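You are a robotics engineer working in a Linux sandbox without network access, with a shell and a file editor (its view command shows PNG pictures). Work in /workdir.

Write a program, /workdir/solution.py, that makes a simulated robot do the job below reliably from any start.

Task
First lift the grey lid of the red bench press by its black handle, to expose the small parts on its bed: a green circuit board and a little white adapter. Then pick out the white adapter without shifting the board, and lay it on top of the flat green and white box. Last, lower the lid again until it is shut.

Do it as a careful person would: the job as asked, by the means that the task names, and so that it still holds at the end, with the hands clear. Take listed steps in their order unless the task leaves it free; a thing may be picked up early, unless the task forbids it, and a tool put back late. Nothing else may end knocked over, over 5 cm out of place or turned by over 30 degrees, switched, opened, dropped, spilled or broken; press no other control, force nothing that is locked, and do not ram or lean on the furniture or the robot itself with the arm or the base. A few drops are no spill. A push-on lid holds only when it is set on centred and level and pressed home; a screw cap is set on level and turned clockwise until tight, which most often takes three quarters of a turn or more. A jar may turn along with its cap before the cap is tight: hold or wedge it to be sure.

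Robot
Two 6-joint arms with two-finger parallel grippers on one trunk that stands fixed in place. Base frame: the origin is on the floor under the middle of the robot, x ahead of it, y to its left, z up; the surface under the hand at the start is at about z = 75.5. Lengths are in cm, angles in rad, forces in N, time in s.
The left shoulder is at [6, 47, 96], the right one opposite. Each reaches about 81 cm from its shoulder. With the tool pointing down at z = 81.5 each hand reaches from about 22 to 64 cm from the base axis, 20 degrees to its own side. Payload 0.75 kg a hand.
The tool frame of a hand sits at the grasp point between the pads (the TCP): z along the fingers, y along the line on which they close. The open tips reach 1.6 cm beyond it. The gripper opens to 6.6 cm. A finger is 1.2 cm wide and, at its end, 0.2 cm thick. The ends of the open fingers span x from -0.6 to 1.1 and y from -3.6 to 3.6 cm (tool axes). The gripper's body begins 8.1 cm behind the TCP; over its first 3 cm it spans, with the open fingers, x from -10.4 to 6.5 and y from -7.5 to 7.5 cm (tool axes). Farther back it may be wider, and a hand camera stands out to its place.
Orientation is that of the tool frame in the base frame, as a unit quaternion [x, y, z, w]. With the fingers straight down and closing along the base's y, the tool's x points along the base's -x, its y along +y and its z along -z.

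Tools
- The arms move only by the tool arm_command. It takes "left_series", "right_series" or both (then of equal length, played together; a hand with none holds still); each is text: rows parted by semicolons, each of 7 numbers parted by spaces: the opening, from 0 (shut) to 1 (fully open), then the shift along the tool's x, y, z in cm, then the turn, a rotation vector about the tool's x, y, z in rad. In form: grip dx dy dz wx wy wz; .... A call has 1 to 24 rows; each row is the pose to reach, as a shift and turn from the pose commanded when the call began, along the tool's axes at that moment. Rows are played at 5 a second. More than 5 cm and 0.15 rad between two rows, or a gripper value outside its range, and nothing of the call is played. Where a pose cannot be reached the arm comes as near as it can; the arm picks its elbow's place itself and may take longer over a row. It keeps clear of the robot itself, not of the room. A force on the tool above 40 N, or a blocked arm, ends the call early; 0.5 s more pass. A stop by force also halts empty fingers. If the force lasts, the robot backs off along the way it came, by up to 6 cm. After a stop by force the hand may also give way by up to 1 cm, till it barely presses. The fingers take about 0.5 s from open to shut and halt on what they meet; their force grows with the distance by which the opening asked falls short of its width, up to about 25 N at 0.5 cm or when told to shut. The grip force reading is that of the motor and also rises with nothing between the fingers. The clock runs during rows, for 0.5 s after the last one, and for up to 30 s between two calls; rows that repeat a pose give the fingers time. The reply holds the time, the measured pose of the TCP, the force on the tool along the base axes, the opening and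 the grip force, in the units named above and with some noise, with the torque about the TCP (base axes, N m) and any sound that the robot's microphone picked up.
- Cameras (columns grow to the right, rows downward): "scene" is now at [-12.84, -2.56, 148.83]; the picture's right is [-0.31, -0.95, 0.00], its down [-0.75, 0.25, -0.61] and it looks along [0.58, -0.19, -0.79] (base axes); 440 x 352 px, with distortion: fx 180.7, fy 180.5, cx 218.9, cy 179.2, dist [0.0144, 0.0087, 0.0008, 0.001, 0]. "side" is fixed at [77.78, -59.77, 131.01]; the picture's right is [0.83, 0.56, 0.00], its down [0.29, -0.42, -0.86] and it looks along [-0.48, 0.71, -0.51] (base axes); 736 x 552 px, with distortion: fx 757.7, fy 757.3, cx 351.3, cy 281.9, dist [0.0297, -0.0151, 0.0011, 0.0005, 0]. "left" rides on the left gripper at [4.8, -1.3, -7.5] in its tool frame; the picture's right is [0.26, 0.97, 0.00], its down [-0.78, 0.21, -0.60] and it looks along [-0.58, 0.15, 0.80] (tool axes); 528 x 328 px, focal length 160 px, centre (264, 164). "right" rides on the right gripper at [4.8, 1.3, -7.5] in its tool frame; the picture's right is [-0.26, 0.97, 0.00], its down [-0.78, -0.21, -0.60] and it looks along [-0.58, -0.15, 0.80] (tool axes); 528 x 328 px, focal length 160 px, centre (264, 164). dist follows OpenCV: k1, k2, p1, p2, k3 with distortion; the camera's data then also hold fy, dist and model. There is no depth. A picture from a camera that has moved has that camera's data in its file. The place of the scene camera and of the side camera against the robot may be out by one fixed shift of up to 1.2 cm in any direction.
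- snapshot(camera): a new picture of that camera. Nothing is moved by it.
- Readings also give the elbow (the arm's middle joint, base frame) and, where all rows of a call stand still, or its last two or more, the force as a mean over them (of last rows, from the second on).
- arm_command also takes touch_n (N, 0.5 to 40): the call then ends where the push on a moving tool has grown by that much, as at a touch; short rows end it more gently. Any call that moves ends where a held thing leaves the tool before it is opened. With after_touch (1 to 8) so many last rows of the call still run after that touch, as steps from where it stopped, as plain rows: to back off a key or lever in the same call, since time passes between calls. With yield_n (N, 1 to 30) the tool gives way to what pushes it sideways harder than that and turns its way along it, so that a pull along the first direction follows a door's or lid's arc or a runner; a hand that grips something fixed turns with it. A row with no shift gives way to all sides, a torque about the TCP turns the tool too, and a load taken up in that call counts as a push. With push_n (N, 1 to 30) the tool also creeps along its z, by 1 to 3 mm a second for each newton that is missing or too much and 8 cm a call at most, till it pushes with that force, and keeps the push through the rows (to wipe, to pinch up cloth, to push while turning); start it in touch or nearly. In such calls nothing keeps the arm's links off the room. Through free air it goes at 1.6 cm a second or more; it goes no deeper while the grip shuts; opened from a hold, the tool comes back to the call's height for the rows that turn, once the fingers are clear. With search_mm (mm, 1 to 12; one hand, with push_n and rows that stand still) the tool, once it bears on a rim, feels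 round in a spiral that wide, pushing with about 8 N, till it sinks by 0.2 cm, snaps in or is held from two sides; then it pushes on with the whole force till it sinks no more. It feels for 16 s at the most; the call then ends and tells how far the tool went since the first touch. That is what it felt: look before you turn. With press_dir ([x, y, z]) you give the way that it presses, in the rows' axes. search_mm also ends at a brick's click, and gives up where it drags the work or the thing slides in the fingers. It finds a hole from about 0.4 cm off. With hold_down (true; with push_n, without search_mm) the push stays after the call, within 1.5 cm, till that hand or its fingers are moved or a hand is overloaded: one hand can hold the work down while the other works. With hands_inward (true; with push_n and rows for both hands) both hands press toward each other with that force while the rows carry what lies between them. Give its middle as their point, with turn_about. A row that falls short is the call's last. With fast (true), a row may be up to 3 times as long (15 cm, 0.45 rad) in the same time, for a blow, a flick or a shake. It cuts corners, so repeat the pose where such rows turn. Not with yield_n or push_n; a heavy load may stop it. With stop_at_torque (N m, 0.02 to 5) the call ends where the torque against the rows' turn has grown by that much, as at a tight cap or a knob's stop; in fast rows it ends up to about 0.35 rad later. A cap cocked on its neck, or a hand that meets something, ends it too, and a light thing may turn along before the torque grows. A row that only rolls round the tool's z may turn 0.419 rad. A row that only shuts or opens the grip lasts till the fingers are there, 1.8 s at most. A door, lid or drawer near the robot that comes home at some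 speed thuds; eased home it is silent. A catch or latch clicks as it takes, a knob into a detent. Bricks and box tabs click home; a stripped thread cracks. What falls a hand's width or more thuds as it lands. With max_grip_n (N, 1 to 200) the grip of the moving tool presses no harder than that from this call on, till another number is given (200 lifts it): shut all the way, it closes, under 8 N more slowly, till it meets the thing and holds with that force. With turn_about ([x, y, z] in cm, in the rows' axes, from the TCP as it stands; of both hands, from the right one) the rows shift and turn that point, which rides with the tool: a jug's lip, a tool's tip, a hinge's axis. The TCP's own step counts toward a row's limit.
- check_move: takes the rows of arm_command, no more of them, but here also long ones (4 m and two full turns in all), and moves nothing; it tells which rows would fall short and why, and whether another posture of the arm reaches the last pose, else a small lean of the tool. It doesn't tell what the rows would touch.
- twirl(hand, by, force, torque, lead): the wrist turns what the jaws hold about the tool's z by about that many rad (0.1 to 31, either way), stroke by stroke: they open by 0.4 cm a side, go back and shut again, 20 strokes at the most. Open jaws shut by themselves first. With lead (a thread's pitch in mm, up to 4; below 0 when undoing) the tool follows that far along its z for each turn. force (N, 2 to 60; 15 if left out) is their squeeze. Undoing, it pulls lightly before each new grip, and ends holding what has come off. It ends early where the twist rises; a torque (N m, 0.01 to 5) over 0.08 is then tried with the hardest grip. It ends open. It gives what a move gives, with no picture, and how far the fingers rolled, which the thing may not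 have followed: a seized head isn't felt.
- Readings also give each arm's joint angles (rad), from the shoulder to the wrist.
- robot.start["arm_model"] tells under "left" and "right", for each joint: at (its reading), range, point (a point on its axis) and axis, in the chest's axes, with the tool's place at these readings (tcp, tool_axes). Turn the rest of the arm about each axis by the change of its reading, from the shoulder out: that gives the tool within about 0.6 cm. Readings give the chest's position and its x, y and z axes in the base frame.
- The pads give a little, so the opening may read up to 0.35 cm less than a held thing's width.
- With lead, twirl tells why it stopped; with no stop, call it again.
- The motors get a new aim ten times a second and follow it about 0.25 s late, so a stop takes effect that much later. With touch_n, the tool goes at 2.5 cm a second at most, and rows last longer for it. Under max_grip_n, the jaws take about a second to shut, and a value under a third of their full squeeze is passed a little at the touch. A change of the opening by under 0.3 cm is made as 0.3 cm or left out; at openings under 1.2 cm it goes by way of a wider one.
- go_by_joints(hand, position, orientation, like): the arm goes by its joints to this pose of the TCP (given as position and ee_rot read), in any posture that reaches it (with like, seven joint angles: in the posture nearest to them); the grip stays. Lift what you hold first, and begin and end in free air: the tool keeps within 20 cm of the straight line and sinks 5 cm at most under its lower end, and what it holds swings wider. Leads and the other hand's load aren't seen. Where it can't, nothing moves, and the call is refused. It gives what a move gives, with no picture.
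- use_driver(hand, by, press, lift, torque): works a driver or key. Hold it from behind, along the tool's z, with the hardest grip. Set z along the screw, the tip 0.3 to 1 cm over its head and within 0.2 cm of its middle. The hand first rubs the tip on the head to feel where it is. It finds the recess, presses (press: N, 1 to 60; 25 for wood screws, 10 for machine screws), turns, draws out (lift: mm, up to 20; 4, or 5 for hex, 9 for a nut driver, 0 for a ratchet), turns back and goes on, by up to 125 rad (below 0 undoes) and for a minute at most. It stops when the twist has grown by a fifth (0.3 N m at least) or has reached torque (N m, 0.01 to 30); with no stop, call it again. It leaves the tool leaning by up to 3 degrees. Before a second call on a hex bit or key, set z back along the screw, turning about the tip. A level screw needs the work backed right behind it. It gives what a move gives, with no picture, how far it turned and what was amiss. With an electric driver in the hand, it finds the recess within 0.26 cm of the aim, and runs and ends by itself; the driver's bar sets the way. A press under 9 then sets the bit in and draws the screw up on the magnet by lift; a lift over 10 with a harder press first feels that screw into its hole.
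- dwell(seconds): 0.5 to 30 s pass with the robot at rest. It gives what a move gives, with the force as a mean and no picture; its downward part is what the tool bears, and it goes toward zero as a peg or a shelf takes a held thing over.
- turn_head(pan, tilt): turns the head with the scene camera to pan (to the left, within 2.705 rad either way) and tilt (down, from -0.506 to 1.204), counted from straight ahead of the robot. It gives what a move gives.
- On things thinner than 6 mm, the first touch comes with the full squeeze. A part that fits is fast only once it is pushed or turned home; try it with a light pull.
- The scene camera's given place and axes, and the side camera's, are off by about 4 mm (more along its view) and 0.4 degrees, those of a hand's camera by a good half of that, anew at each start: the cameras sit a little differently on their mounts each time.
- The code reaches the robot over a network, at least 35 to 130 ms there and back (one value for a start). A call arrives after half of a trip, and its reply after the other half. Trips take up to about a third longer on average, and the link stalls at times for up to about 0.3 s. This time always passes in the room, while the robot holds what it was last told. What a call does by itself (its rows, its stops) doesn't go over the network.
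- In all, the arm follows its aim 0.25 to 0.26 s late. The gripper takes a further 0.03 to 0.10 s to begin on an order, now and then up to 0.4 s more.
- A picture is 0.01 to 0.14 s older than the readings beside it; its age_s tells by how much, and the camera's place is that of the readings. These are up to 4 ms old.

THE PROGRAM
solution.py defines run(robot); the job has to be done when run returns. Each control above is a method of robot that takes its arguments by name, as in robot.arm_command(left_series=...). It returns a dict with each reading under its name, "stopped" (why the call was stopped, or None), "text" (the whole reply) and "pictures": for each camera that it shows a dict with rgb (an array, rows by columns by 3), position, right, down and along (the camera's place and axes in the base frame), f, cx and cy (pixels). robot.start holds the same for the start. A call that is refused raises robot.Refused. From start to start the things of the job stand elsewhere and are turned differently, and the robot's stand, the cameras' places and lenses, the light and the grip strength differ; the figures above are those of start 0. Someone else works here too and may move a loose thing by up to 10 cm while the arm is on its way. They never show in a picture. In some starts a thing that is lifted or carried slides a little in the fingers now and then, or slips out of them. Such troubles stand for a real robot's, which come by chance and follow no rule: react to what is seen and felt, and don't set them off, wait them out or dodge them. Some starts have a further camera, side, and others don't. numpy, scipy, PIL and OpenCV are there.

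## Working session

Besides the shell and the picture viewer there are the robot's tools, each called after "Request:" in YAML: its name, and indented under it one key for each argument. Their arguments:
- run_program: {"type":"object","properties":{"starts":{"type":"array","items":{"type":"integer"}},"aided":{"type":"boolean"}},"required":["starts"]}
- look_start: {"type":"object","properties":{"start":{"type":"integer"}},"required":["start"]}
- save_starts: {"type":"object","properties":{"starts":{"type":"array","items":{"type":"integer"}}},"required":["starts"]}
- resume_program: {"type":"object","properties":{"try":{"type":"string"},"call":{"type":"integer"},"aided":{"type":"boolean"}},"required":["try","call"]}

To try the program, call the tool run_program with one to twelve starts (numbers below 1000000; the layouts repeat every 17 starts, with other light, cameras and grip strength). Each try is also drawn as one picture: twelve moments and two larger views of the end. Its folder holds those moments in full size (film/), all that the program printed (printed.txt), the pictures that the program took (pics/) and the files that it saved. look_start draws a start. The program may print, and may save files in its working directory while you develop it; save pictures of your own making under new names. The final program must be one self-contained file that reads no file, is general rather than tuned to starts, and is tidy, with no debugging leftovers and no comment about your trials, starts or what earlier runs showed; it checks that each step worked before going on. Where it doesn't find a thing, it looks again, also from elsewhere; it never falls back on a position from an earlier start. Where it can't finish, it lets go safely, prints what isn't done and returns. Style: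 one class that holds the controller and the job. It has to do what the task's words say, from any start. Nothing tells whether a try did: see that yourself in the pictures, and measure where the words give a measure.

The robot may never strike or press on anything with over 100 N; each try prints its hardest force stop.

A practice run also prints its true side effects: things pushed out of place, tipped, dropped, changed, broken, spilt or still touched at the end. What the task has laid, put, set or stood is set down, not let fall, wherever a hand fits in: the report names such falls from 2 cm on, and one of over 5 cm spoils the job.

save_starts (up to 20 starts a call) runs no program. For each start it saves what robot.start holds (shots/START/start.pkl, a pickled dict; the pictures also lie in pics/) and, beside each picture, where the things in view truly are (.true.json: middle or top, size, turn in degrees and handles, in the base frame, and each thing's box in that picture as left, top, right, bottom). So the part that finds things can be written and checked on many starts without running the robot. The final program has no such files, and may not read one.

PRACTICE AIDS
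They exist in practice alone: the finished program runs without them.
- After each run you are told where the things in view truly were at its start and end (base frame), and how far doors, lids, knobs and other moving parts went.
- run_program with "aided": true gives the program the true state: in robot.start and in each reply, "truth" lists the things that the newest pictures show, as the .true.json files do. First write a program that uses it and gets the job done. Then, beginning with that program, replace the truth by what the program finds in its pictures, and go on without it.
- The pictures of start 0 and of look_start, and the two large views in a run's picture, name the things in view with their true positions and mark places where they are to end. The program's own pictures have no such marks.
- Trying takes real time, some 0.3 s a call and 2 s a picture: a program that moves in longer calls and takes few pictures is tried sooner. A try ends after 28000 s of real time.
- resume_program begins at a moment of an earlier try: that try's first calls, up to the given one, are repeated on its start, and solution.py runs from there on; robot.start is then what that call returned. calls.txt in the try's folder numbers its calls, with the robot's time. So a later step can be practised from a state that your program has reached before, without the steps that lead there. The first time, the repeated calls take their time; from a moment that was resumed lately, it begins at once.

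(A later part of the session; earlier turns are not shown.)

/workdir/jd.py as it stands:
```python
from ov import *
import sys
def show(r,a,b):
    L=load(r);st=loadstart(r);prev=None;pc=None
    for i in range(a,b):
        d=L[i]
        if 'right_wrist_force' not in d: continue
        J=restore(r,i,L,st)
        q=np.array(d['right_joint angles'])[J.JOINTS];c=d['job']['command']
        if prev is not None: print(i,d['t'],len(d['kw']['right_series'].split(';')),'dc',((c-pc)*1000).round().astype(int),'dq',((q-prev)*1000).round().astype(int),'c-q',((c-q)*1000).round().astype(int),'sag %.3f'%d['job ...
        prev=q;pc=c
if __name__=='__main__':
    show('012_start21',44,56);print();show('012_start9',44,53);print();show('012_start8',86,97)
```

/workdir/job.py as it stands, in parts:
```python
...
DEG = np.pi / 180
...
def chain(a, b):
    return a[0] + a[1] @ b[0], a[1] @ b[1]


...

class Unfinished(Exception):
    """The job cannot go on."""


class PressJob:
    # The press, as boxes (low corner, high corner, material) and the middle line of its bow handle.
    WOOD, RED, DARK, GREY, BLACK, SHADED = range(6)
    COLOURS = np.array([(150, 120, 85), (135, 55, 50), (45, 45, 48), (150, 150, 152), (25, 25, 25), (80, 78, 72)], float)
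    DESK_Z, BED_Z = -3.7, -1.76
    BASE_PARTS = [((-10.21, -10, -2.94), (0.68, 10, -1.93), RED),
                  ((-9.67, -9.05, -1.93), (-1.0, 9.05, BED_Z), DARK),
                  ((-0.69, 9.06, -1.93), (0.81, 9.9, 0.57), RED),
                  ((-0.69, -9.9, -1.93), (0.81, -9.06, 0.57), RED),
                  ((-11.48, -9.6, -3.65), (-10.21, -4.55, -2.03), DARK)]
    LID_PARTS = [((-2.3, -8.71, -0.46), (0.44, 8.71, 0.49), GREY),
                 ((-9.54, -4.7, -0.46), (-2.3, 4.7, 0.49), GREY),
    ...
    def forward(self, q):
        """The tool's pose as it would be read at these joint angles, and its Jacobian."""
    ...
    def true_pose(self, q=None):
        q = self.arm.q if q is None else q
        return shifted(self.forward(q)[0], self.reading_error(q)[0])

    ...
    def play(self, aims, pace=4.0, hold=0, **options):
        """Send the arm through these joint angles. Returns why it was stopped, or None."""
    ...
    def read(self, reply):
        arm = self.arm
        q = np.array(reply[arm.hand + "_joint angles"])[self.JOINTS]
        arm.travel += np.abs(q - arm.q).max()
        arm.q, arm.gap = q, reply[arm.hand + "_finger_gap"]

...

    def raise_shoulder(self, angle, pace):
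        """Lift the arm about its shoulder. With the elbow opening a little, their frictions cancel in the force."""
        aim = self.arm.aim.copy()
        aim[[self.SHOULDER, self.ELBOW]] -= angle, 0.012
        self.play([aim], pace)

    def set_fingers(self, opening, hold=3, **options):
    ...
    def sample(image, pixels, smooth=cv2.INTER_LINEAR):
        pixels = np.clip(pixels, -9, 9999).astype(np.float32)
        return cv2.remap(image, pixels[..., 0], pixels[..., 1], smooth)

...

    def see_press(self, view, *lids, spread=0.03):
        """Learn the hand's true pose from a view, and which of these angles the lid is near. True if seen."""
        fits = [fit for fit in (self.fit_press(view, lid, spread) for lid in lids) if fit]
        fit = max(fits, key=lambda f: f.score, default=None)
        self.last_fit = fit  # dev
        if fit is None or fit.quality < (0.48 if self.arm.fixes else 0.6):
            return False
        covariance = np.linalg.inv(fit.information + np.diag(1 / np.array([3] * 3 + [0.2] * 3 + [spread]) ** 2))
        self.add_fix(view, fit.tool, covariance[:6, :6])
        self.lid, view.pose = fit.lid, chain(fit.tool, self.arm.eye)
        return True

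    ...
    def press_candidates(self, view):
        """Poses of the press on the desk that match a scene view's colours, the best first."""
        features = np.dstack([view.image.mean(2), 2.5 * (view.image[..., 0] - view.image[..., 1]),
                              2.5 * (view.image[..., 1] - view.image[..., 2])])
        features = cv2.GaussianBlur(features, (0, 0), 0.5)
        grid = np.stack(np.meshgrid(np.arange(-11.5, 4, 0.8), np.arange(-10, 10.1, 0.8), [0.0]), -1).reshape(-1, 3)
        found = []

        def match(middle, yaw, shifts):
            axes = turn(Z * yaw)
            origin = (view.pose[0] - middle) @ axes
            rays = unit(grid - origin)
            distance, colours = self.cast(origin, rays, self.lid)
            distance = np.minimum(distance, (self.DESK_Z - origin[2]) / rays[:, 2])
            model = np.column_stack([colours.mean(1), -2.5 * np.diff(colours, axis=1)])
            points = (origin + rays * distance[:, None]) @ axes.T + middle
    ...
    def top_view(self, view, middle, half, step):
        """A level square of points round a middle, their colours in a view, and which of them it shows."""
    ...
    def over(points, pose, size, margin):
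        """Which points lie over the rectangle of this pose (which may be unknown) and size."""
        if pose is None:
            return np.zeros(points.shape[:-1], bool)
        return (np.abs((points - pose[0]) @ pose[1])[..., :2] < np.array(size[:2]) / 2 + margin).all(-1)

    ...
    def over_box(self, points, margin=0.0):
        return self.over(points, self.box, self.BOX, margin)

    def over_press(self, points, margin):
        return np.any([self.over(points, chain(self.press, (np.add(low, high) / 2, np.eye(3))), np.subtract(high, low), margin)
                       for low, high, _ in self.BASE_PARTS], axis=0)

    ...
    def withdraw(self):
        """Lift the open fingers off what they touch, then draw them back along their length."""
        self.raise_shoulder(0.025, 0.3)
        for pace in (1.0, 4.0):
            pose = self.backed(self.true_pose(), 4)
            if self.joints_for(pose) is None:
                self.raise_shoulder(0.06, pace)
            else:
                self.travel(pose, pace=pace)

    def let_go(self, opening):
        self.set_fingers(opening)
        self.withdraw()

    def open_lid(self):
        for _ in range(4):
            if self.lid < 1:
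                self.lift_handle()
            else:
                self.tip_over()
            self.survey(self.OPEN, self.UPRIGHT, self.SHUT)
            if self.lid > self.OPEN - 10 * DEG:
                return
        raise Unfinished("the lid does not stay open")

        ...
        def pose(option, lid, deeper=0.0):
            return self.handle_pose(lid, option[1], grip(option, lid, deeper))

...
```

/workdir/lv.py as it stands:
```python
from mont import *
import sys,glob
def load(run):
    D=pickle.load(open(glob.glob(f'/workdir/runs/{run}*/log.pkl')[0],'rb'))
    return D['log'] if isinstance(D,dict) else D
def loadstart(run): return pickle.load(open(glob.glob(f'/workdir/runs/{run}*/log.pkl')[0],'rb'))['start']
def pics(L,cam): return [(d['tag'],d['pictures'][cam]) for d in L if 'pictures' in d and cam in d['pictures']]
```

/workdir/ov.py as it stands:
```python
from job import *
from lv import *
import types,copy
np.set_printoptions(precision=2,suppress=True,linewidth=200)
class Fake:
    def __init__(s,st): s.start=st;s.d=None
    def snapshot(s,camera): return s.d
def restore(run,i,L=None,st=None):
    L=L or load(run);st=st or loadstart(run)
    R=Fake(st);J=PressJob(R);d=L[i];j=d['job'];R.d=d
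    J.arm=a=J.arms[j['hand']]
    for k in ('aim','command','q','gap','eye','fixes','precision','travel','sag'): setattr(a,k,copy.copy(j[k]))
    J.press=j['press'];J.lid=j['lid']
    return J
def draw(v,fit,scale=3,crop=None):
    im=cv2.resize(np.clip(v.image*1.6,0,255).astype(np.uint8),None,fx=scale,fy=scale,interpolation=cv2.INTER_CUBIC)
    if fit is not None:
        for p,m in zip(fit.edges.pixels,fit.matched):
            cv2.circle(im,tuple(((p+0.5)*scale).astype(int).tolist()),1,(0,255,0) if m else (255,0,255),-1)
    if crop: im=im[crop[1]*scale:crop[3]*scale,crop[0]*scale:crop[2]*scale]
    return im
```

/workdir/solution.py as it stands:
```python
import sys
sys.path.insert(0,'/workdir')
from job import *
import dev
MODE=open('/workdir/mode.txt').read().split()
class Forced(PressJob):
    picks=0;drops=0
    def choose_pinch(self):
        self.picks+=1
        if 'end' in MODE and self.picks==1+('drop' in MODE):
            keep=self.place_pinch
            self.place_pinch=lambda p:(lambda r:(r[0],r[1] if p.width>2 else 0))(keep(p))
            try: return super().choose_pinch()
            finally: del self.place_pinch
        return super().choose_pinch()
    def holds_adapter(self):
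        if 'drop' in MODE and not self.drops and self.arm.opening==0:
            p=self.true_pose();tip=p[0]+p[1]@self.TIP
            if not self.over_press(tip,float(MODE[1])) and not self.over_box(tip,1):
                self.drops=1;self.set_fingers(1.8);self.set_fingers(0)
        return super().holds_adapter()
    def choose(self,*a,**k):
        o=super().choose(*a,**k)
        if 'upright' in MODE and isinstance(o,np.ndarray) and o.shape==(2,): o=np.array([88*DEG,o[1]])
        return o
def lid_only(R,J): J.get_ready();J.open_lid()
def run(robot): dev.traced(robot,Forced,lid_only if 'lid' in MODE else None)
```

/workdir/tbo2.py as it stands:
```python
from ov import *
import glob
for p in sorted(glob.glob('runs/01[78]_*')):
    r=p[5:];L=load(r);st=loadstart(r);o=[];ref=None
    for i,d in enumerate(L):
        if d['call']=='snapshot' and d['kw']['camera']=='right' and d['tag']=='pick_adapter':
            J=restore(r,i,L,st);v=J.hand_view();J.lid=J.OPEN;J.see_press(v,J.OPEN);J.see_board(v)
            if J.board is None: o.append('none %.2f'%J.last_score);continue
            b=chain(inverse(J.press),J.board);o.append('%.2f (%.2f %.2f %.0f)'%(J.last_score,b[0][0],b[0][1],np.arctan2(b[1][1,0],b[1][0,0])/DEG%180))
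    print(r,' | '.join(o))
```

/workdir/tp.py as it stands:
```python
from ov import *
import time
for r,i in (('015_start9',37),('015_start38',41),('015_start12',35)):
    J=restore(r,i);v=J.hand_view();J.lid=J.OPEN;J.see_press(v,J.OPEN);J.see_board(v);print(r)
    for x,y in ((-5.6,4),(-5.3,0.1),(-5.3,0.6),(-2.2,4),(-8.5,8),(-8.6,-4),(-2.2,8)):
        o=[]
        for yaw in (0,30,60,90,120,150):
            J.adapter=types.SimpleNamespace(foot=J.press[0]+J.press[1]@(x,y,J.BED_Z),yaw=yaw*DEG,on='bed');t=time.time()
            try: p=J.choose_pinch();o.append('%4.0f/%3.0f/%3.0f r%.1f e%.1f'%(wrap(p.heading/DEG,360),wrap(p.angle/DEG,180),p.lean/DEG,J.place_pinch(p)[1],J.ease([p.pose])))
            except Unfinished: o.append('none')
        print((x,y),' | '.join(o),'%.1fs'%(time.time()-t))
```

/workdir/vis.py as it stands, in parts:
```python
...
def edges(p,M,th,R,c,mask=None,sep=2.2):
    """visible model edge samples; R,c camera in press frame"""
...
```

```bash
cd /workdir && for s in 123 140 157; do echo $s; grep "see_press" runs/020_start$s/trace.txt | grep "hand [789]\|survey\|tip_over" | sed 's/  */ /g; s/see_press//' | cut -c1-100; done; python - <<'E'
from jd import *
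show('020_start140',27,37);print();show('020_start157',25,40);print();show('020_start157',62,71)
E
```

```text
123
 4 9.1 survey  True q 0.86 lid 0.1 true -0.7 el 1.37 F 22
 29 36.6 lift_handle  True q 0.87 lid 73.6 true 73.7 hand 72.6 d 0.52 el 0.83 F 33
 33 41.3 lift_handle  True q 0.83 lid 86.7 true 86.4 hand 85.7 d 0.49 el 0.62 F 40
 41 55.8 survey  True q 0.86 lid 0.2 true -0.7 el 1.39 F 18
 65 84.5 lift_handle  True q 0.83 lid 78.8 true 78.9 hand 77.8 d 0.16 el 0.80 F 36
 67 86.6 lift_handle  True q 0.82 lid 89.1 true 89.2 hand 88.0 d 0.11 el 0.63 F 40
 74 96.8 survey  True q 0.81 lid 110.2 true 110.0 el 1.39 F 24
140
 4 10.5 survey  True q 0.86 lid 0.3 true -0.7 el 1.41 F 25
 28 38.7 lift_handle  True q 0.85 lid 75.8 true 75.8 hand 74.7 d 0.47 el 0.80 F 33
 31 42.3 lift_handle  True q 0.83 lid 87.0 true 87.1 hand 86.1 d 0.51 el 0.58 F 26
 38 52.9 survey  True q 0.86 lid 0.1 true -0.7 el 1.40 F 23
 67 88.5 lift_handle  True q 0.87 lid 77.9 true 78.1 hand 76.8 d 0.36 el 0.79 F 37
 70 92.0 lift_handle  True q 0.85 lid 87.7 true 88.1 hand 86.6 d 0.31 el 0.63 F 23
 73 94.8 lift_handle  True q 0.85 lid 88.1 true 88.5 hand 86.9 d 0.31 el 0.61 F 24
 80 105.3 survey  True q 0.74 lid 89.3 true 89.2 el 1.39 F 24
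 82 110.7 tip_over  True q 0.9 lid 88.9 true 89.2 el 1.22 F 22
 88 116.7 tip_over  True q 0.77 lid 89.2 true 89.2 el 1.06 F 27
101 135.1 survey  True q 0.81 lid 110.0 true 110.0 el 1.39 F 23
157
 4 9.6 survey  True q 0.83 lid 0.2 true -0.7 el 1.46 F 22
 23 31.2 lift_handle  True q 0.87 lid 74.5 true 74.6 hand 73.4 d 0.45 el 0.84 F 35
 26 34.7 lift_handle  True q 0.85 lid 86.8 true 87.0 hand 85.7 d 0.53 el 0.62 F 35
 40 51.8 survey  True q 0.89 lid -0.1 true -0.7 el 1.40 F 23
 62 78.8 lift_handle  True q 0.88 lid 79.1 true 79.2 hand 77.9 d 0.15 el 0.82 F 37
 66 83.1 lift_handle  True q 0.86 lid 88.5 true 88.6 hand 87.1 d 0.11 el 0.66 F 32
 73 92.4 survey  True q 0.82 lid 0.1 true -0.7 el 1.39 F 22
 96 118.9 lift_handle  True q 0.9 lid 76.6 true 76.7 hand 75.5 d 0.49 el 0.82 F 34
 99 122.3 lift_handle  True q 0.94 lid 86.9 true 87.1 hand 85.8 d 0.53 el 0.63 F 5
107 136.9 survey  True q 0.84 lid -0.0 true -0.7 el 1.40 F 19
131 165.1 lift_handle  True q 0.87 lid 78.6 true 78.9 hand 77.4 d 0.12 el 0.81 F 37
134 168.5 lift_handle  True q 0.87 lid 89.8 true 90.0 hand 88.4 d 0.07 el 0.64 F 37
140 177.8 survey  True q 0.79 lid 110.1 true 110.0 el 1.40 F 23
29 41.3 7 dc [ -13  122 -212  -19   88   27] dq [ -14  111 -201  -16   91   31] c-q [-14  10  -8 -16 -15  -8] sag 0.036 [-4. -1. -0.] 1.01 88.4 86.9 
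30 42.3 2 dc [  0  -8   8   0  -9 -10] dq [  4   4  -7 -13   0  -3] c-q [-18  -3   6  -3 -24 -16] sag 0.036 [-25.  -8.   1.] 1.01 88.36 87.1 
32 44.2 3 dc [0 0 0 0 0 0] dq [ 0 -4  2 -2 -9 -2] c-q [-18   1   4  -1 -15 -14] sag 0.036 [-2.  2.  4.] 1.64 88.53 86.4 
33 46.3 8 dc [  0 -67 -19   0   0   0] dq [ 0 -1  3  2  0 -8] c-q [-18 -65 -18  -3 -15  -6] sag 0.036 [2. 2. 0.] 1.6 88.57 86.7 
34 47.5 5 dc [  -5 -137  230   32  -22  -43] dq [ -5 -63  93  17 -23 -27] c-q [ -17 -139  119   12  -14  -22] sag 0.036 [-32. -14.  -1.] 1.56 89.42 84.3 
35 48.5 2 dc [0 0 0 0 0 0] dq [-16 -95 112  14 -21 -24] c-q [ -1 -44   7  -2   7   2] sag 0.036 [34. 13.  1.] 1.52 91.61 50.7 
36 49.4 1 dc [ -23 -127  136   22   -8  -35] dq [ -21 -130  132   14  -10  -35] c-q [ -3 -41  11   5   9   2] sag 0.038 [28. 10. -0.] 1.52 95.05 -0.7 thud

27 36.1 24 dc [  70 -329  656   98 -323 -100] dq [  2 -23  39   1 -16  -5] c-q [  51 -347  624   90 -324 -110] sag 0.035 [-36. -14.  -5.] 1.02 88.53 85.1 
28 36.8 13 dc [  39   14  229  146 -189 -144] dq [ 0 -3  5  0 -2 -2] c-q [  90 -330  848  236 -511 -252] sag 0.035 [9. 3. 1.] 1.02 88.52 85.0 
29 38.1 3 dc [ -90  330 -848 -236  511  252] dq [  0   1 -11  -1  11   2] c-q [  0  -1  11   1 -11  -2] sag 0.035 [-6. -2. -1.] 3.04 88.75 76.8 
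30 40.3 8 dc [  0 -66 -19   0   0   0] dq [  1   0 -10  -4   3   7] c-q [ -1 -67   2   5 -14  -9] sag 0.035 [ 30.  13. -10.] 3.07 89.13 79.0 
31 41.1 4 dc [ -21 -126  193   21  -14  -35] dq [ 2 -5  0  2 11  1] c-q [ -24 -187  195   24  -39  -45] sag 0.035 [-35. -14.  -4.] 3.07 89.3 77.8 
32 42.1 2 dc [0 0 0 0 0 0] dq [ -3 -61 117   8 -32 -24] c-q [ -21 -126   78   16   -7  -21] sag 0.035 [-35. -16.  -4.] 3.07 89.24 70.6 
33 43.2 2 dc [0 0 0 0 0 0] dq [  0 -19  31  11   0  -3] c-q [ -21 -107   47    5   -7  -18] sag 0.035 [-18.  -7.  -1.] 3.07 89.38 67.2 
34 44.3 2 dc [ 0  0  0 -4  0  0] dq [  0 -23  35   2   0  -7] c-q [-21 -84  12  -1  -7 -11] sag 0.035 [-26. -11.  -3.] 3.07 89.41 64.2 
35 45.5 2 dc [0 0 0 0 0 0] dq [-4 -3  7  5 -1 -6] c-q [-17 -81   5  -6  -6  -5] sag 0.035 [-9. -4. -2.] 3.07 89.46 64.4 
36 46.7 2 dc [ -7 -80 125  22  20 -24] dq [  0 -74 124  16   7 -21] c-q [-24 -88   6   0   7  -8] sag 0.035 [-31. -13.  -2.] 3.1 89.58 50.6 
37 47.7 2 dc [ 0  0 -7 -8 -4  0] dq [-3 -1  0  0 -4 -3] c-q [-21 -87  -1  -8   7  -5] sag 0.035 [ 24.  15. -16.] 3.1 89.63 52.1 
38 48.6 14 dc [ 397 -291  435 -960  -42 2548] dq [  3  -6  11 -18   9  45] c-q [ 373 -371  423 -951  -45 2498] sag 0.062 [-31. -12.  -4.] 3.1 89.49 49.0 
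39 51.8 13 dc [0 0 0 0 0 0] dq [ 368 -349  422 -963  -59 2510] c-q [  5 -22   1  12  14 -12] sag 0.062 [17. 16. -1.] 3.01 96.06 -0.7 thud

64 82.1 2 dc [  0 -46  14   0  -9 -10] dq [  3 -12  23  -5 -19  -3] c-q [-12 -32  -3  -5   4  -9] sag 0.033 [-13.  -6.  -2.] 0.99 88.58 89.0 
65 83.1 2 dc [  0  46 -14   4   8   0] dq [-2  3 -6 10  9 -9] c-q [-10  11 -11 -11   3   0] sag 0.033 [-30. -10.  -2.] 0.99 88.63 88.6 
67 84.9 3 dc [0 0 0 0 0 0] dq [-7  0 -5 -7  5  0] c-q [-3 11 -6 -4 -2  0] sag 0.033 [-28. -10.  -2.] 1.52 88.68 88.0 
68 86.0 8 dc [  0 -72 -12   0   0   0] dq [ 2 -2  4 -3  0  3] c-q [ -5 -59 -22  -1  -2  -3] sag 0.033 [-15.  -6.  -2.] 1.49 88.69 88.2 
69 87.2 5 dc [ -17 -132  217   27  -27  -42] dq [ -9 -73  87  13 -19 -26] c-q [ -13 -117  108   14  -10  -19] sag 0.033 [-30. -13.  -2.] 1.49 90.5 59.5 
70 88.2 2 dc [0 0 0 0 0 0] dq [ -5 -73 101  13 -16 -17] c-q [ -8 -44   7   1   6  -2] sag 0.033 [33. 13. -1.] 1.49 91.45 -0.7 thud
```

```bash
cd /workdir && python - <<'E'
from ov import *
J=restore('020_start157',67)
q=J.arm.q;p,Jc=J.forward(q);print(q,p[1][:,2])
def tip(q): p=J.true_pose(q);return p[0]+p[1]@J.TIP
for d in ([0,-0.025,-0.012,0,0,0],[0,-0.025,0,0,0,0],[0,0,0,0,0.05,0],[0.01,0,0,0,0,0],[0,-0.025,-0.012,0,0.055,0],[0,-0.025,-0.012,0,0.08,0],[0.015,-0.025,-0.012,0,0.04,0]):
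    print(d,tip(q+d)-tip(q))
E
```

```text
[ 0.4   0.99  0.66  0.38  0.96 -1.51] [ 0.35  0.48 -0.81]
[0, -0.025, -0.012, 0, 0, 0] [0.37 0.16 2.26]
[0, -0.025, 0, 0, 0, 0] [0.17 0.07 1.75]
[0, 0, 0, 0, 0.05, 0] [-0.94 -0.14 -0.51]
[0.01, 0, 0, 0, 0, 0] [-0.33  0.62 -0.  ]
[0, -0.025, -0.012, 0, 0.055, 0] [-0.64  0.01  1.66]
[0, -0.025, -0.012, 0, 0.08, 0] [-1.1  -0.07  1.41]
[0.015, -0.025, -0.012, 0, 0.04, 0] [-0.86  0.98  1.82]
```

```bash
cd /workdir && python - <<'E'
s=open('job.py').read()
def rep(a,b):
    global s
    assert s.count(a)==1,(s.count(a),a)
    s=s.replace(a,b)
rep('''    def raise_shoulder(self, angle, pace):
''','''    def raise_shoulder(self, angle, pace, nod=0.0):
''')
rep('''        aim = self.arm.aim.copy()
        aim[[self.SHOULDER, self.ELBOW]] -= angle, 0.012
        self.play([aim], pace)
''','''        aim = self.arm.aim.copy()
        aim[[self.SHOULDER, self.ELBOW, self.WRIST]] += -angle, -0.012, nod
        return self.play([aim], pace)
''')
rep('''        """Lift the open fingers off what they touch, then draw them back along their length."""
        self.raise_shoulder(0.025, 0.3)
''','''        """Lift the open fingers off what they touch, then draw them back along their length.

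        If a pad clings to the handle and stops the lift, the wrist nods to take the pad off it.
        """
        start, stopped = self.true_pose()[0][2], None
        for _ in range(5):
            risen = self.true_pose()[0][2] - start
            if risen > 1.8:
                break
            stopped = self.raise_shoulder(0.025, 0.4, nod=0.07 if stopped and risen < 0.5 else 0)
''')
open('job.py','w').write(s)
E
echo "lid" > mode.txt
```

```text
(no output)
```

Request:
run_program:
  starts: [140,157,174,191]
  aided: true

```text
start 140: the program ran to its end; ended at 93 s after 68 calls; force stops 7, the hardest at 40 N; side effects: none; picture: runs/021_start140/film.png
truly, at the start (base frame, cm): press lid middle [58.9, -13.5, 79.2], turned to -0.7 degrees (shut 0.0, open 110.0); battery box middle [37.3, 0.0, 76.4], turned 156.0 degrees; steel screw dish middle [57.7, 10.0, 76.8], turned 90.0 degrees; glue tin middle [57.5, 1.5, 76.9], turned -90.0 degrees; blue glue brush middle [55.5, 23.1, 76.3], turned 92.0 degrees; bonding press middle [58.3, -13.5, 77.7], turned -90.0 degrees; green circuit board middle [58.4, -17.5, 77.6], turned 90.0 degrees; steel tweezers middle [57.3, 36.0, 76.3], turned 86.0 degrees; tweezer arm middle [57.6, 34.9, 76.3], turned to -0.0 degrees (shut 0.0, open 4.0); tape roll middle [71.2, 4.5, 77.0], turned 90.0 degrees; small black battery middle [71.7, 10.0, 76.2], turned 82.0 degrees
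truly, at the end (base frame, cm): press lid middle [65.4, -13.5, 83.7], turned to 110.0 degrees (shut 0.0, open 110.0); white usb adapter middle [58.1, -9.5, 77.8], turned 90.0 degrees; battery box middle [37.3, 0.0, 76.4], turned 156.0 degrees; green circuit board middle [58.4, -17.5, 77.6], turned 90.0 degrees; bonding press middle [58.3, -13.5, 77.7], turned -90.0 degrees; glue tin middle [57.5, 1.5, 76.9], turned -90.0 degrees; wireless charging pad middle [58.0, -30.0, 77.0], turned -90.0 degrees; steel screw dish middle [57.7, 10.0, 76.8], turned 90.0 degrees; tape roll middle [71.2, 4.5, 77.0], turned 90.0 degrees; test button middle [55.0, -41.0, 77.5], slid to -0.0 (shut 0.0, open 0.2); spray head middle [80.1, 4.5, 88.4], turned 128.0 degrees; spray trigger middle [81.5, 2.8, 95.2], turned to -0.0 degrees (shut 0.0, open 22.0); glass cleaner bottle middle [79.0, 6.0, 85.6], turned 128.0 degrees; small black battery middle [71.7, 10.0, 76.2], turned 82.0 degrees; battery tester middle [57.0, -45.0, 78.2], turned -90.0 degrees; screen warming plate middle [75.0, -41.0, 79.8], turned -90.0 degrees
truly, parts that move: press lid turns from 0 (shut) to 110 (open) degrees: -0.7 at the start, -1 to 110 on the way, 110 at the end; tweezer arm turns from 0 (shut) to 4 (open) degrees: -0 at the start, -0 to -0 on the way, -0 at the end; spray trigger turns from 0 (shut) to 22 (open) degrees: -0 at the start, -0 to -0 on the way, -0 at the end; test button slides from 0 (shut) to 2 (open) mm: -0 at the start, -0 to -0 on the way, -0 at the end; heat switch turns from -12 (shut) to 12 (open) degrees: -12 at the start, -12 to -12 on the way, -12 at the end
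calls 68 t 93.2 29 lift_handle   the force on the tool | 30 lift_handle   the force on the tool | 33 lift_handle   the force on the tool | 34 lift_handle   the force on the tool | 37 let_go   the force on the tool | 39 let_go   the force on the tool | 40 let_go   the force on the tool

start 157: the program ran to its end; ended at 73 s after 52 calls; force stops 4, the hardest at 40 N; side effects: none; picture: runs/021_start157/film.png
truly, at the start (base frame, cm): press lid middle [58.9, -13.5, 79.2], turned to -0.7 degrees (shut 0.0, open 110.0); battery box middle [37.3, 0.0, 76.4], turned 156.0 degrees; glue tin middle [57.5, 1.5, 76.9], turned -90.0 degrees; steel screw dish middle [57.7, 10.0, 76.8], turned 90.0 degrees; blue glue brush middle [55.5, 23.2, 76.3], turned 92.0 degrees; bonding press middle [58.3, -13.5, 77.7], turned -90.0 degrees; green circuit board middle [58.4, -17.5, 77.6], turned 90.0 degrees; wireless charging pad middle [58.0, -30.0, 77.0], turned -90.0 degrees
truly, at the end (base frame, cm): press lid middle [65.4, -13.5, 83.7], turned to 110.0 degrees (shut 0.0, open 110.0); white usb adapter middle [58.1, -9.5, 77.8], turned 90.0 degrees; battery box middle [37.3, 0.0, 76.4], turned 156.0 degrees; green circuit board middle [58.4, -17.5, 77.6], turned 90.0 degrees; bonding press middle [58.3, -13.5, 77.7], turned -90.0 degrees; glue tin middle [57.5, 1.5, 76.9], turned -90.0 degrees; wireless charging pad middle [58.0, -30.0, 77.0], turned -90.0 degrees; steel screw dish middle [57.7, 10.0, 76.8], turned 90.0 degrees; tape roll middle [71.2, 4.5, 77.0], turned 90.0 degrees; test button middle [55.0, -41.0, 77.5], slid to -0.0 (shut 0.0, open 0.2); spray head middle [80.1, 4.6, 88.4], turned 128.0 degrees; spray trigger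 middle [81.5, 2.8, 95.2], turned to -0.0 degrees (shut 0.0, open 22.0); glass cleaner bottle middle [79.0, 6.0, 85.6], turned 128.0 degrees; small black battery middle [71.7, 10.0, 76.2], turned 82.0 degrees; battery tester middle [57.0, -45.0, 78.2], turned -90.0 degrees; screen warming plate middle [75.0, -41.0, 79.8], turned -90.0 degrees
truly, parts that move: press lid turns from 0 (shut) to 110 (open) degrees: -0.7 at the start, -1 to 110 on the way, 110 at the end; tweezer arm turns from 0 (shut) to 4 (open) degrees: -0 at the start, -0 to -0 on the way, -0 at the end; spray trigger turns from 0 (shut) to 22 (open) degrees: -0 at the start, -0 to -0 on the way, -0 at the end; test button slides from 0 (shut) to 2 (open) mm: -0 at the start, -0 to -0 on the way, -0 at the end; heat switch turns from -12 (shut) to 12 (open) degrees: -12 at the start, -12 to -12 on the way, -12 at the end
calls 52 t 73.4 15 lift_handle thud | 26 lift_handle   the force on the tool | 27 lift_handle   the force on the tool | 31 let_go   the force on the tool | 33 let_go   the force on the tool

start 174: the program ran to its end; ended at 80 s after 54 calls; force stops 5, the hardest at 40 N; side effects: none; picture: runs/021_start174/film.png
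truly, at the start (base frame, cm): press lid middle [58.9, -13.5, 79.2], turned to -0.7 degrees (shut 0.0, open 110.0); battery box middle [37.3, 0.0, 76.4], turned 156.0 degrees; green circuit board middle [58.4, -17.5, 77.6], turned 90.0 degrees; bonding press middle [58.3, -13.5, 77.7], turned -90.0 degrees; glue tin middle [57.5, 1.5, 76.9], turned -90.0 degrees; steel screw dish middle [57.7, 10.0, 76.8], turned 90.0 degrees; wireless charging pad middle [58.0, -30.0, 77.0], turned -90.0 degrees; blue glue brush middle [55.5, 23.1, 76.3], turned 92.0 degrees
truly, at the end (base frame, cm): press lid middle [65.4, -13.5, 83.7], turned to 110.0 degrees (shut 0.0, open 110.0); white usb adapter middle [58.1, -9.5, 77.8], turned 90.0 degrees; battery box middle [37.3, 0.0, 76.4], turned 156.0 degrees; green circuit board middle [58.4, -17.5, 77.6], turned 90.0 degrees; bonding press middle [58.3, -13.5, 77.7], turned -90.0 degrees; glue tin middle [57.5, 1.5, 76.9], turned -90.0 degrees; wireless charging pad middle [58.0, -30.0, 77.0], turned -90.0 degrees; steel screw dish middle [57.7, 10.0, 76.8], turned 90.0 degrees; tape roll middle [71.2, 4.5, 77.0], turned 90.0 degrees; test button middle [55.0, -41.0, 77.5], slid to -0.0 (shut 0.0, open 0.2); spray head middle [80.1, 4.5, 88.4], turned 128.0 degrees; spray trigger middle [81.5, 2.8, 95.2], turned to -0.0 degrees (shut 0.0, open 22.0); glass cleaner bottle middle [79.0, 6.0, 85.6], turned 128.0 degrees; small black battery middle [71.7, 10.0, 76.2], turned 82.0 degrees; battery tester middle [57.0, -45.0, 78.2], turned -90.0 degrees; screen warming plate middle [75.0, -41.0, 79.8], turned -90.0 degrees
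truly, parts that move: press lid turns from 0 (shut) to 110 (open) degrees: -0.7 at the start, -1 to 110 on the way, 110 at the end; tweezer arm turns from 0 (shut) to 4 (open) degrees: -0 at the start, -0 to -0 on the way, -0 at the end; spray trigger turns from 0 (shut) to 22 (open) degrees: -0 at the start, -0 to -0 on the way, -0 at the end; test button slides from 0 (shut) to 2 (open) mm: -0 at the start, -0 to -0 on the way, -0 at the end; heat switch turns from -12 (shut) to 12 (open) degrees: -12 at the start, -12 to -12 on the way, -12 at the end
calls 54 t 79.4 12 lift_handle thud | 24 lift_handle   the force on the tool | 25 lift_handle   the force on the tool | 29 let_go   the force on the tool | 31 let_go   the force on the tool | 32 let_go   the force on the tool

start 191: the program ran to its end; ended at 59 s after 43 calls; force stops 2, the hardest at 40 N; side effects: none; picture: runs/021_start191/film.png
truly, at the start (base frame, cm): press lid middle [58.9, -13.5, 79.2], turned to -0.7 degrees (shut 0.0, open 110.0); battery box middle [37.3, 0.0, 76.4], turned 156.0 degrees; glue tin middle [57.5, 1.5, 76.9], turned -90.0 degrees; steel screw dish middle [57.7, 10.0, 76.8], turned 90.0 degrees; blue glue brush middle [55.5, 23.1, 76.3], turned 92.0 degrees; wireless charging pad middle [58.0, -30.0, 77.0], turned -90.0 degrees; test button middle [55.0, -41.0, 77.5], slid to -0.0 (shut 0.0, open 0.2); green circuit board middle [58.4, -17.5, 77.6], turned 90.0 degrees; bonding press middle [58.3, -13.5, 77.7], turned -90.0 degrees; battery tester middle [57.0, -45.0, 78.2], turned -90.0 degrees; tape roll middle [71.2, 4.5, 77.0], turned 90.0 degrees
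truly, at the end (base frame, cm): press lid middle [65.4, -13.5, 83.7], turned to 110.0 degrees (shut 0.0, open 110.0); white usb adapter middle [58.1, -9.5, 77.8], turned 90.0 degrees; battery box middle [37.3, 0.0, 76.4], turned 156.0 degrees; green circuit board middle [58.4, -17.5, 77.6], turned 90.0 degrees; bonding press middle [58.3, -13.5, 77.7], turned -90.0 degrees; glue tin middle [57.5, 1.5, 76.9], turned -90.0 degrees; wireless charging pad middle [58.0, -30.0, 77.0], turned -90.0 degrees; steel screw dish middle [57.7, 10.0, 76.8], turned 90.0 degrees; tape roll middle [71.2, 4.5, 77.0], turned 90.0 degrees; test button middle [55.0, -41.0, 77.5], slid to -0.0 (shut 0.0, open 0.2); spray head middle [80.1, 4.5, 88.4], turned 128.0 degrees; spray trigger middle [81.5, 2.8, 95.2], turned to -0.0 degrees (shut 0.0, open 22.0); glass cleaner bottle middle [79.0, 6.0, 85.6], turned 128.0 degrees; small black battery middle [71.7, 10.0, 76.2], turned 82.0 degrees; battery tester middle [57.0, -45.0, 78.2], turned -90.0 degrees; screen warming plate middle [75.0, -41.0, 79.8], turned -90.0 degrees
truly, parts that move: press lid turns from 0 (shut) to 110 (open) degrees: -0.7 at the start, -1.1 to 110 on the way, 110 at the end; test button slides from 0 (shut) to 2 (open) mm: -0 at the start, -0 to -0 on the way, -0 at the end; tweezer arm turns from 0 (shut) to 4 (open) degrees: -0 at the start, -0 to -0 on the way, -0 at the end; spray trigger turns from 0 (shut) to 22 (open) degrees: -0 at the start, -0 to -0 on the way, -0 at the end; heat switch turns from -12 (shut) to 12 (open) degrees: -12 at the start, -12 to -12 on the way, -12 at the end
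calls 43 t 58.8 32 lift_handle   the force on the tool | 38 let_go   the force on the tool
```

```bash
cd /workdir && for s in 140 157 174 191; do echo $s; grep "see_press" runs/021_start$s/trace.txt | grep "hand [789]\|survey\|tip_over" | tail -n +2 | sed 's/  */ /g; s/see_press//' | cut -c1-100; done; python - <<'E'
from jd import *
show('021_start140',35,42);print();show('021_start157',28,35);print();show('021_start174',26,34);print();show('021_start174',42,52)
E
```

```text
140
 28 40.7 lift_handle  True q 0.87 lid 77.5 true 77.6 hand 76.3 d 0.12 el 0.82 F 35
 32 45.7 lift_handle  True q 0.87 lid 89.6 true 89.8 hand 88.3 d 0.15 el 0.59 F 26
 35 48.5 lift_handle  True q 0.86 lid 89.8 true 90.1 hand 88.5 d 0.15 el 0.58 F 19
 44 61.1 survey  True q 0.74 lid 90.1 true 90.4 el 1.40 F 23
 46 67.0 tip_over  True q 0.88 lid 90.1 true 90.4 el 1.22 F 22
 52 73.2 tip_over  True q 0.72 lid 90.4 true 90.4 el 1.06 F 7
 67 93.2 survey  True q 0.83 lid 110.1 true 110.0 el 1.39 F 24
157
 25 34.8 lift_handle  True q 0.9 lid 75.7 true 75.8 hand 74.6 d 0.20 el 0.85 F 34
 29 39.5 lift_handle  True q 0.88 lid 89.5 true 89.6 hand 88.2 d 0.22 el 0.60 F 16
 37 51.5 survey  True q 0.74 lid 88.8 true 88.3 el 1.40 F 24
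 39 57.2 tip_over  True q 0.87 lid 88.1 true 88.3 el 1.24 F 22
 43 60.9 tip_over  True q 0.81 lid 88.3 true 88.3 el 1.10 F 21
 51 73.4 survey  True q 0.77 lid 110.3 true 110.0 el 1.39 F 24
174
 23 34.8 lift_handle  True q 0.85 lid 74.5 true 74.6 hand 73.5 d 0.26 el 0.82 F 34
 27 39.8 lift_handle  True q 0.86 lid 88.8 true 88.9 hand 87.5 d 0.28 el 0.57 F 6
 36 53.6 survey  True q 0.73 lid 88.5 true 88.2 el 1.39 F 22
 38 59.6 tip_over  True q 0.89 lid 88.0 true 88.2 el 1.22 F 21
 42 63.5 tip_over  True q 0.78 lid 88.3 true 88.2 el 1.08 F 23
 53 79.4 survey  True q 0.83 lid 110.2 true 110.0 el 1.39 F 23
191
 31 42.5 lift_handle  True q 0.91 lid 75.7 true 75.6 hand 74.7 d 0.33 el 0.84 F 34
 34 46.3 lift_handle  True q 0.86 lid 89.8 true 89.4 hand 88.6 d 0.23 el 0.60 F 35
 42 58.8 survey  True q 0.81 lid 109.3 true 110.0 el 1.42 F 23
37 51.7 6 dc [  0 -67 -19   0   0   0] dq [ 0 -7  6  6 -6 -7] c-q [  0 -65  -7  -5  -8   4] sag 0.036 [16.  7.  4.] 1.48 89.17 90.5 
38 53.4 5 dc [  0  -1 -12   5  82  -4] dq [  0 -37   3  -3  63  -1] c-q [  0 -29 -22   3  11   1] sag 0.036 [-3. -0. -9.] 1.48 90.85 90.4 
39 54.5 5 dc [ -24 -159  206   19  -33  -42] dq [ -7 -33  30   7  -3  -9] c-q [ -17 -155  154   15  -19  -32] sag 0.036 [-29. -12.  -2.] 1.48 92.05 90.4 
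40 55.6 2 dc [0 0 0 0 0 0] dq [ -5 -72 108  12 -32 -28] c-q [-12 -83  46   3  13  -4] sag 0.036 [-27. -10.  -3.] 1.48 92.96 90.4 
41 56.4 1 dc [ 0  0  0 -4  8  5] dq [ -4 -36  35  -3  12   7] c-q [ -8 -47  11   2   9  -6] sag 0.036 [33. 14.  1.] 1.48 93.85 90.4 

30 41.4 3 dc [0 0 0 0 0 0] dq [  0  -4   5  -2 -11  -6] c-q [-13   6   0  -7  -7  -8] sag 0.035 [19. 10.  9.] 1.52 88.61 89.0 
31 43.5 6 dc [  0 -65 -26   0   0   0] dq [  2   2  -5  -2   6 -13] c-q [-15 -62 -21  -5 -13   5] sag 0.035 [-21.  -8.  -3.] 1.49 88.63 89.0 
32 45.1 5 dc [15 -3  2  5 87 -5] dq [  0 -37 -11   0  62   4] c-q [  0 -28  -8   0  12  -4] sag 0.035 [14.  7. -5.] 1.49 90.94 88.3 
33 46.1 5 dc [ -23 -163  200   24  -38  -38] dq [ -6 -35  28   5   2  -9] c-q [ -17 -156  164   19  -28  -33] sag 0.035 [-33. -14.  -4.] 1.49 92.34 88.3 
34 47.1 2 dc [0 0 0 0 0 0] dq [ -14 -124  178   23  -40  -38] c-q [ -3 -32 -14  -4  12   5] sag 0.035 [33. 14.  1.] 1.49 94.01 88.3 

28 41.8 3 dc [0 0 0 0 0 0] dq [  0  -2   5   3 -10  -2] c-q [-18   3   5  -9  -9  -9] sag 0.039 [8. 7. 8.] 1.55 88.6 88.3 
29 44.1 6 dc [  0 -70 -26   0   0   0] dq [ 0  2 -5 -7  5 -3] c-q [-18 -68 -16  -2 -14  -6] sag 0.039 [-16.  -7.  -2.] 1.52 88.64 88.5 
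30 45.9 5 dc [18 -1 -3  2 88  6] dq [  0 -40  -5   0  59   5] c-q [  0 -29 -14   0  15  -5] sag 0.039 [11.  6. -7.] 1.52 90.96 88.2 
31 47.0 5 dc [ -23 -169  212   25  -44  -39] dq [ -3 -51  54   7  -7 -16] c-q [ -20 -147  144   18  -22  -28] sag 0.039 [-31. -14.  -2.] 1.52 92.4 88.2 
32 48.2 2 dc [0 0 0 0 0 0] dq [ -9 -58  86  10 -21 -17] c-q [-11 -89  58   8  -1 -11] sag 0.039 [-28. -12.  -3.] 1.52 93.18 88.2 
33 49.0 1 dc [0 0 0 0 4 0] dq [ -5 -47  54   6 -12  -5] c-q [ -6 -42   4   2  15  -6] sag 0.039 [33. 14.  1.] 1.52 94.17 88.2 

44 66.6 3 dc [ 19  81 -81  -9 -19  17] dq [ 12  84 -84  -9  -2  12] c-q [ 2 -1  2 -6 -5  9] sag 0.040 [-23. -11.   2.] 6.03 86.1 88.2 
45 67.6 2 dc [ 2  0 -6  1 12  3] dq [ 3  2 -3  0  0  5] c-q [ 1 -3 -1 -5  8  7] sag 0.040 [-18.  -9.   2.] 6.03 86.07 88.2 
46 68.6 2 dc [-2  0 -7 -1 10  1] dq [  0   1 -13   0  14   4] c-q [-1 -4  5 -5  4  4] sag 0.040 [-25. -11.  -2.] 6.03 86.33 88.2 
47 69.6 2 dc [-6  0  3 -3  0  0] dq [-1  0  0 -7  0  3] c-q [-6 -4  8 -2  4  1] sag 0.040 [-13.  -5.   1.] 6.03 86.28 88.2 
48 71.3 5 dc [ -13  101 -168  -20   60   23] dq [ -16   96 -164  -12   58   21] c-q [ -3   1   4 -10   6   3] sag 0.040 [-28. -12.   1.] 6.03 85.75 110.0 
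49 73.1 6 dc [  0 -79 -12   0   0   0] dq [  0 -24 -15 -10   7   6] c-q [ -3 -54   7   0  -1  -3] sag 0.040 [-0. -1. -8.] 6.03 87.94 110.0 
50 74.9 5 dc [ -22 -130  154   24    8  -38] dq [ -23 -140  157   31   -2  -46] c-q [ -2 -44   4  -7   8   6] sag 0.040 [10.  4. -5.] 6.03 91.11 110.0 
51 76.0 2 dc [ -25 -118  112   22   20  -33] dq [ -21 -117  101   11   19  -19] c-q [ -6 -45  15   3   9  -9] sag 0.040 [26. 11. -1.] 6.03 94.58 110.0 
```

```bash
cd /workdir && cp job.py job_v5a.py && python - <<'E'
s=open('job.py').read()
def rep(a,b):
    global s
    assert s.count(a)==1,(s.count(a),a)
    s=s.replace(a,b)
rep('''class Unfinished(Exception):
    """The job cannot go on."""


class PressJob:
''','''class PressJob:
    """The arm's controller and the job. A step that cannot be done raises RuntimeError."""

''')
s=s.replace("Unfinished","RuntimeError")
rep('''    def open_lid(self):
        for _ in range(4):''','''    def open_lid(self):
        for _ in range(6):''')
open('job.py','w').write(s)
E
sed -i 's/Unfinished/RuntimeError/' tp.py; awk 'length>120{print FILENAME": "FNR": "length": "$0}' job.py; cat build.sh
```

```text
job.py: 58: 121:     COLOURS = np.array([(150, 120, 85), (135, 55, 50), (45, 45, 48), (150, 150, 152), (25, 25, 25), (80, 78, 72)], float)
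job.py: 389: 121:             colours = self.sample(view.image, pixels[:, None] + steps[:, None] * edges.normals[:, None], cv2.INTER_CUBIC)
job.py: 571: 122:             draws = tries[np.arange(len(draws)), marks.argmax(1)][np.argsort(-marks.max(1))][:max(len(draws) // 2, count)]
job.py: 694: 127:         return np.any([self.over(points, chain(self.press, (np.add(low, high) / 2, np.eye(3))), np.subtract(high, low), margin)
job.py: 704: 129:         covered = self.over_press(points, 0.3) | self.over_press(above, 1) | self.over_box(points, 0.3) | self.over_box(above, 1)
job.py: 712: 121:             points, colours, seen = self.top_view(view, np.r_[middle[:2], height + self.ADAPTER[2] / 2], radius + 2, 0.1)
job.py: 717: 125:                 white = cv2.morphologyEx(levels.min(2), cv2.MORPH_OPEN, cv2.getStructuringElement(cv2.MORPH_ELLIPSE, (7, 7)))
job.py: 811: 121:         corners = np.array([(x, y, high[2]) for x in (low[0], high[0]) for y in (low[1], high[1])]) @ pose[1].T + pose[0]
job.py: 1053: 123:             pinch = SimpleNamespace(angle=angle, heading=self.adapter.yaw + angle, lean=lean * DEG, width=width, span=span)
job.py: 1056: 123:             pinch.cost = abs(lean - 22) / 10 + abs(twist) * width / 6 + 3 * (quarter % 2) + aside + 20 * max(0.8 - room, 0)
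job.py: 1156: 122:         """Carry the adapter until the box is seen under it. Returns the pose that lays it down, or None if it slipped."""
#!/bin/bash
# final, self-contained solution.py from job.py
cd /workdir && grep -v "# dev$" job.py > solution.py && python -c "import solution" && wc -l solution.py
```

```bash
cd /workdir && python - <<'E'
s=open('job.py').read()
def rep(a,b):
    global s
    assert s.count(a)==1,(s.count(a),a)
    s=s.replace(a,b)
rep("(25, 25, 25), (80, 78, 72)], float)","(25, 25, 25), (80, 78, 72.0)])")
rep("    COLOURS = np.array([(150, 120, 85), (135, 55, 50), (45, 45, 48), (150, 150, 152), (25, 25, 25), (80, 78, 72.0)])",
    "    COLOURS = np.array([(150, 120, 85), (135, 55, 50), (45, 45, 48),\n                        (150, 150, 152), (25, 25, 25), (80, 78, 72)], float)")
rep('''            colours = self.sample(view.image, pixels[:, None] + steps[:, None] * edges.normals[:, None], cv2.INTER_CUBIC)
''','''            pixels = pixels[:, None] + steps[:, None] * edges.normals[:, None]
            colours = self.sample(view.image, pixels, cv2.INTER_CUBIC)
''')
rep('''            draws = tries[np.arange(len(draws)), marks.argmax(1)][np.argsort(-marks.max(1))][:max(len(draws) // 2, count)]
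''','''            kept = np.argsort(-marks.max(1))[:max(len(draws) // 2, count)]
            draws = tries[kept, marks.argmax(1)[kept]]
''')
rep('''        return np.any([self.over(points, chain(self.press, (np.add(low, high) / 2, np.eye(3))), np.subtract(high, low), margin)
                       for low, high, _ in self.BASE_PARTS], axis=0)
''','''        parts = [(np.add(low, high) / 2, np.subtract(high, low)) for low, high, _ in self.BASE_PARTS]
        return np.any([self.over(points, chain(self.press, (middle, np.eye(3))), size, margin)
                       for middle, size in parts], axis=0)
''')
rep('''        covered = self.over_press(points, 0.3) | self.over_press(above, 1) | self.over_box(points, 0.3) | self.over_box(above, 1)
''','''        covered = (self.over_press(points, 0.3) | self.over_press(above, 1)
                   | self.over_box(points, 0.3) | self.over_box(above, 1))
''')
rep('''        found = []
        for support, height, least in''','''        found, disc = [], cv2.getStructuringElement(cv2.MORPH_ELLIPSE, (7, 7))
        for support, height, least in''')
rep("cv2.MORPH_OPEN, cv2.getStructuringElement(cv2.MORPH_ELLIPSE, (7, 7)))","cv2.MORPH_OPEN, disc)")
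rep('''            points, colours, seen = self.top_view(view, np.r_[middle[:2], height + self.ADAPTER[2] / 2], radius + 2, 0.1)
''','''            centre = np.r_[middle[:2], height + self.ADAPTER[2] / 2]
            points, colours, seen = self.top_view(view, centre, radius + 2, 0.1)
''')
rep('''        corners = np.array([(x, y, high[2]) for x in (low[0], high[0]) for y in (low[1], high[1])]) @ pose[1].T + pose[0]
''','''        corners = np.array(list(product((low[0], high[0]), (low[1], high[1]), [high[2]]))) @ pose[1].T + pose[0]
''')
rep('''            pinch = SimpleNamespace(angle=angle, heading=self.adapter.yaw + angle, lean=lean * DEG, width=width, span=span)
''','''            pinch = SimpleNamespace(angle=angle, heading=self.adapter.yaw + angle, lean=lean * DEG,
                                    width=width, span=span)
''')
rep('''            pinch.cost = abs(lean - 22) / 10 + abs(twist) * width / 6 + 3 * (quarter % 2) + aside + 20 * max(0.8 - room, 0)
''','''            pinch.cost = (abs(lean - 22) / 10 + abs(twist) * width / 6 + 3 * (quarter % 2) + aside
                          + 20 * max(0.8 - room, 0))
''')
rep('''Returns the pose that lays it down, or None if it slipped."""''','''Returns the laying pose, or None if it slipped."""''')
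open('job.py','w').write(s)
E
awk 'length>120{print FILENAME": "FNR": "length": "$0}' job.py; ./build.sh; python -m pyflakes solution.py 2>&1 | head; grep -n "last_\|note_stage\|dev" solution.py; python tbo2.py | head -3; cp job.py job_v5.py; sed -n '/def lift_handle/,/def shut_lid/p' solution.py
```

```text
1215 solution.py
python3.13: No module named pyflakes
017_start103 1.71 (-5.30 -4.00 90) | 1.47 (-5.60 -4.00 92)
017_start104 1.52 (-5.30 -4.00 91) | 1.59 (-5.60 -4.00 89)
017_start105 1.64 (-5.30 -4.00 90) | 1.54 (-5.60 -4.00 90)
    def lift_handle(self):
        """Lift the lid by its handle till it stands upright or leans back, from where it sinks onto its stop.

        The hand leans forwards as far as reach demands. The more it leans, the shallower it must hold
        the bar at the top, or the near finger would wedge against the lid's edge. The bar rolls between
        the pads on the way, which lets the depth of the grip change little by little.
        """
        def grip(option, lid, deeper=0.0):
            last = np.clip((118 * DEG - sum(option)) * 7.4 - 0.2, 0, 0.7)
            return np.interp(lid, (0, 75 * DEG), (min(last + 0.55, 0.75), last)) + deeper

        def pose(option, lid, deeper=0.0):
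            return self.handle_pose(lid, option[1], grip(option, lid, deeper))

        options = np.array([(93, lean) for lean in range(8, 25, 2)] + [(91, 26), (90, 27)]) * DEG
        option = self.choose(options, lambda o: [pose(o, 0), pose(o, o[0])])
        if not self.reach_in(pose(option, 0), 3.0):
            return
        self.set_fingers(0, max_grip_n=6)
        top, deeper = option[0], 0.0
        for stage in range(1, 9):
            if not self.holds(2 * self.BAR_RADIUS):
                return self.let_go(3.0)
            aim = stage * 10 * DEG
            self.move(pose(option, aim, deeper), pace=0.8)
            if stage in (4, 6, 8):
                self.look(self.bar_in_hand()[0])
            lacking = grip(option, aim) - self.bar_in_hand()[1]
            deeper = np.clip(deeper + 0.6 * (lacking if stage < 7 else max(lacking, 0)), -0.5, 0.6)
        for _ in range(3):
            lacking = top - self.bar_in_hand()[0]
            lids = [lid for lid in self.arc(aim, min(aim + lacking, top + 5 * DEG))
                    if self.joints_for(pose(option, lid, deeper)) is not None]
            if lacking < 1.2 * DEG or aim > top + 4 * DEG or not lids or not self.holds(2 * self.BAR_RADIUS):
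                break
            self.move(*[pose(option, lid, deeper) for lid in lids], pace=0.5, hold=1)
            self.look(self.bar_in_hand()[0])
            aim = lids[-1]
        if self.bar_in_hand()[0] < 86 * DEG and self.holds(2 * self.BAR_RADIUS):
            self.move(*[pose(option, lid) for lid in self.arc(aim, 0)], pace=0.5)
            return self.let_go(3.0)
        self.let_go(1.5)

    def tip_over(self):
        """Push the upright lid past its balance by the handle, with the back of the far finger."""
        start, end, opening, depth = self.lid, 100 * DEG, 6.0, 0.6
        short = opening / 2 + depth + self.BAR_RADIUS
        lean = self.choose(np.arange(10, 31, 5) * DEG, lambda l: [self.handle_pose(end, l, depth, short)])
        if self.reach_in(self.handle_pose(start, lean, depth, short + 0.6), opening):
            self.move(*[self.handle_pose(lid, lean, depth, short) for lid in self.arc(start, end)], pace=0.5)
            self.withdraw()

    def lower_lid(self):
        """Ease the lid down. Behind the open lid the handle is out of reach, so hold its outer strip."""
        start = self.lid
        lean = self.choose(np.arange(20, 46, 5) * DEG,
                           lambda l: [self.strip_pose(lid, l) for lid in (start, start / 2, 0)], 0.15)
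        if not self.reach_in(self.strip_pose(start, lean), 3.3):
            return
        self.set_fingers(0, max_grip_n=200)
        for end, pace in ((60 * DEG, 1.2), (30 * DEG, 1.0), (13 * DEG, 0.5), (-4 * DEG, 0.12)):
            if end < start and self.holds(self.STRIP_WIDTH):
                self.move(*[self.strip_pose(lid, lean) for lid in self.arc(start, end)], pace=pace)
                start = end
                if end > 20 * DEG:
                    self.look(end, spread=0.06)
        self.let_go(3.2)

    def shut_lid(self):
```

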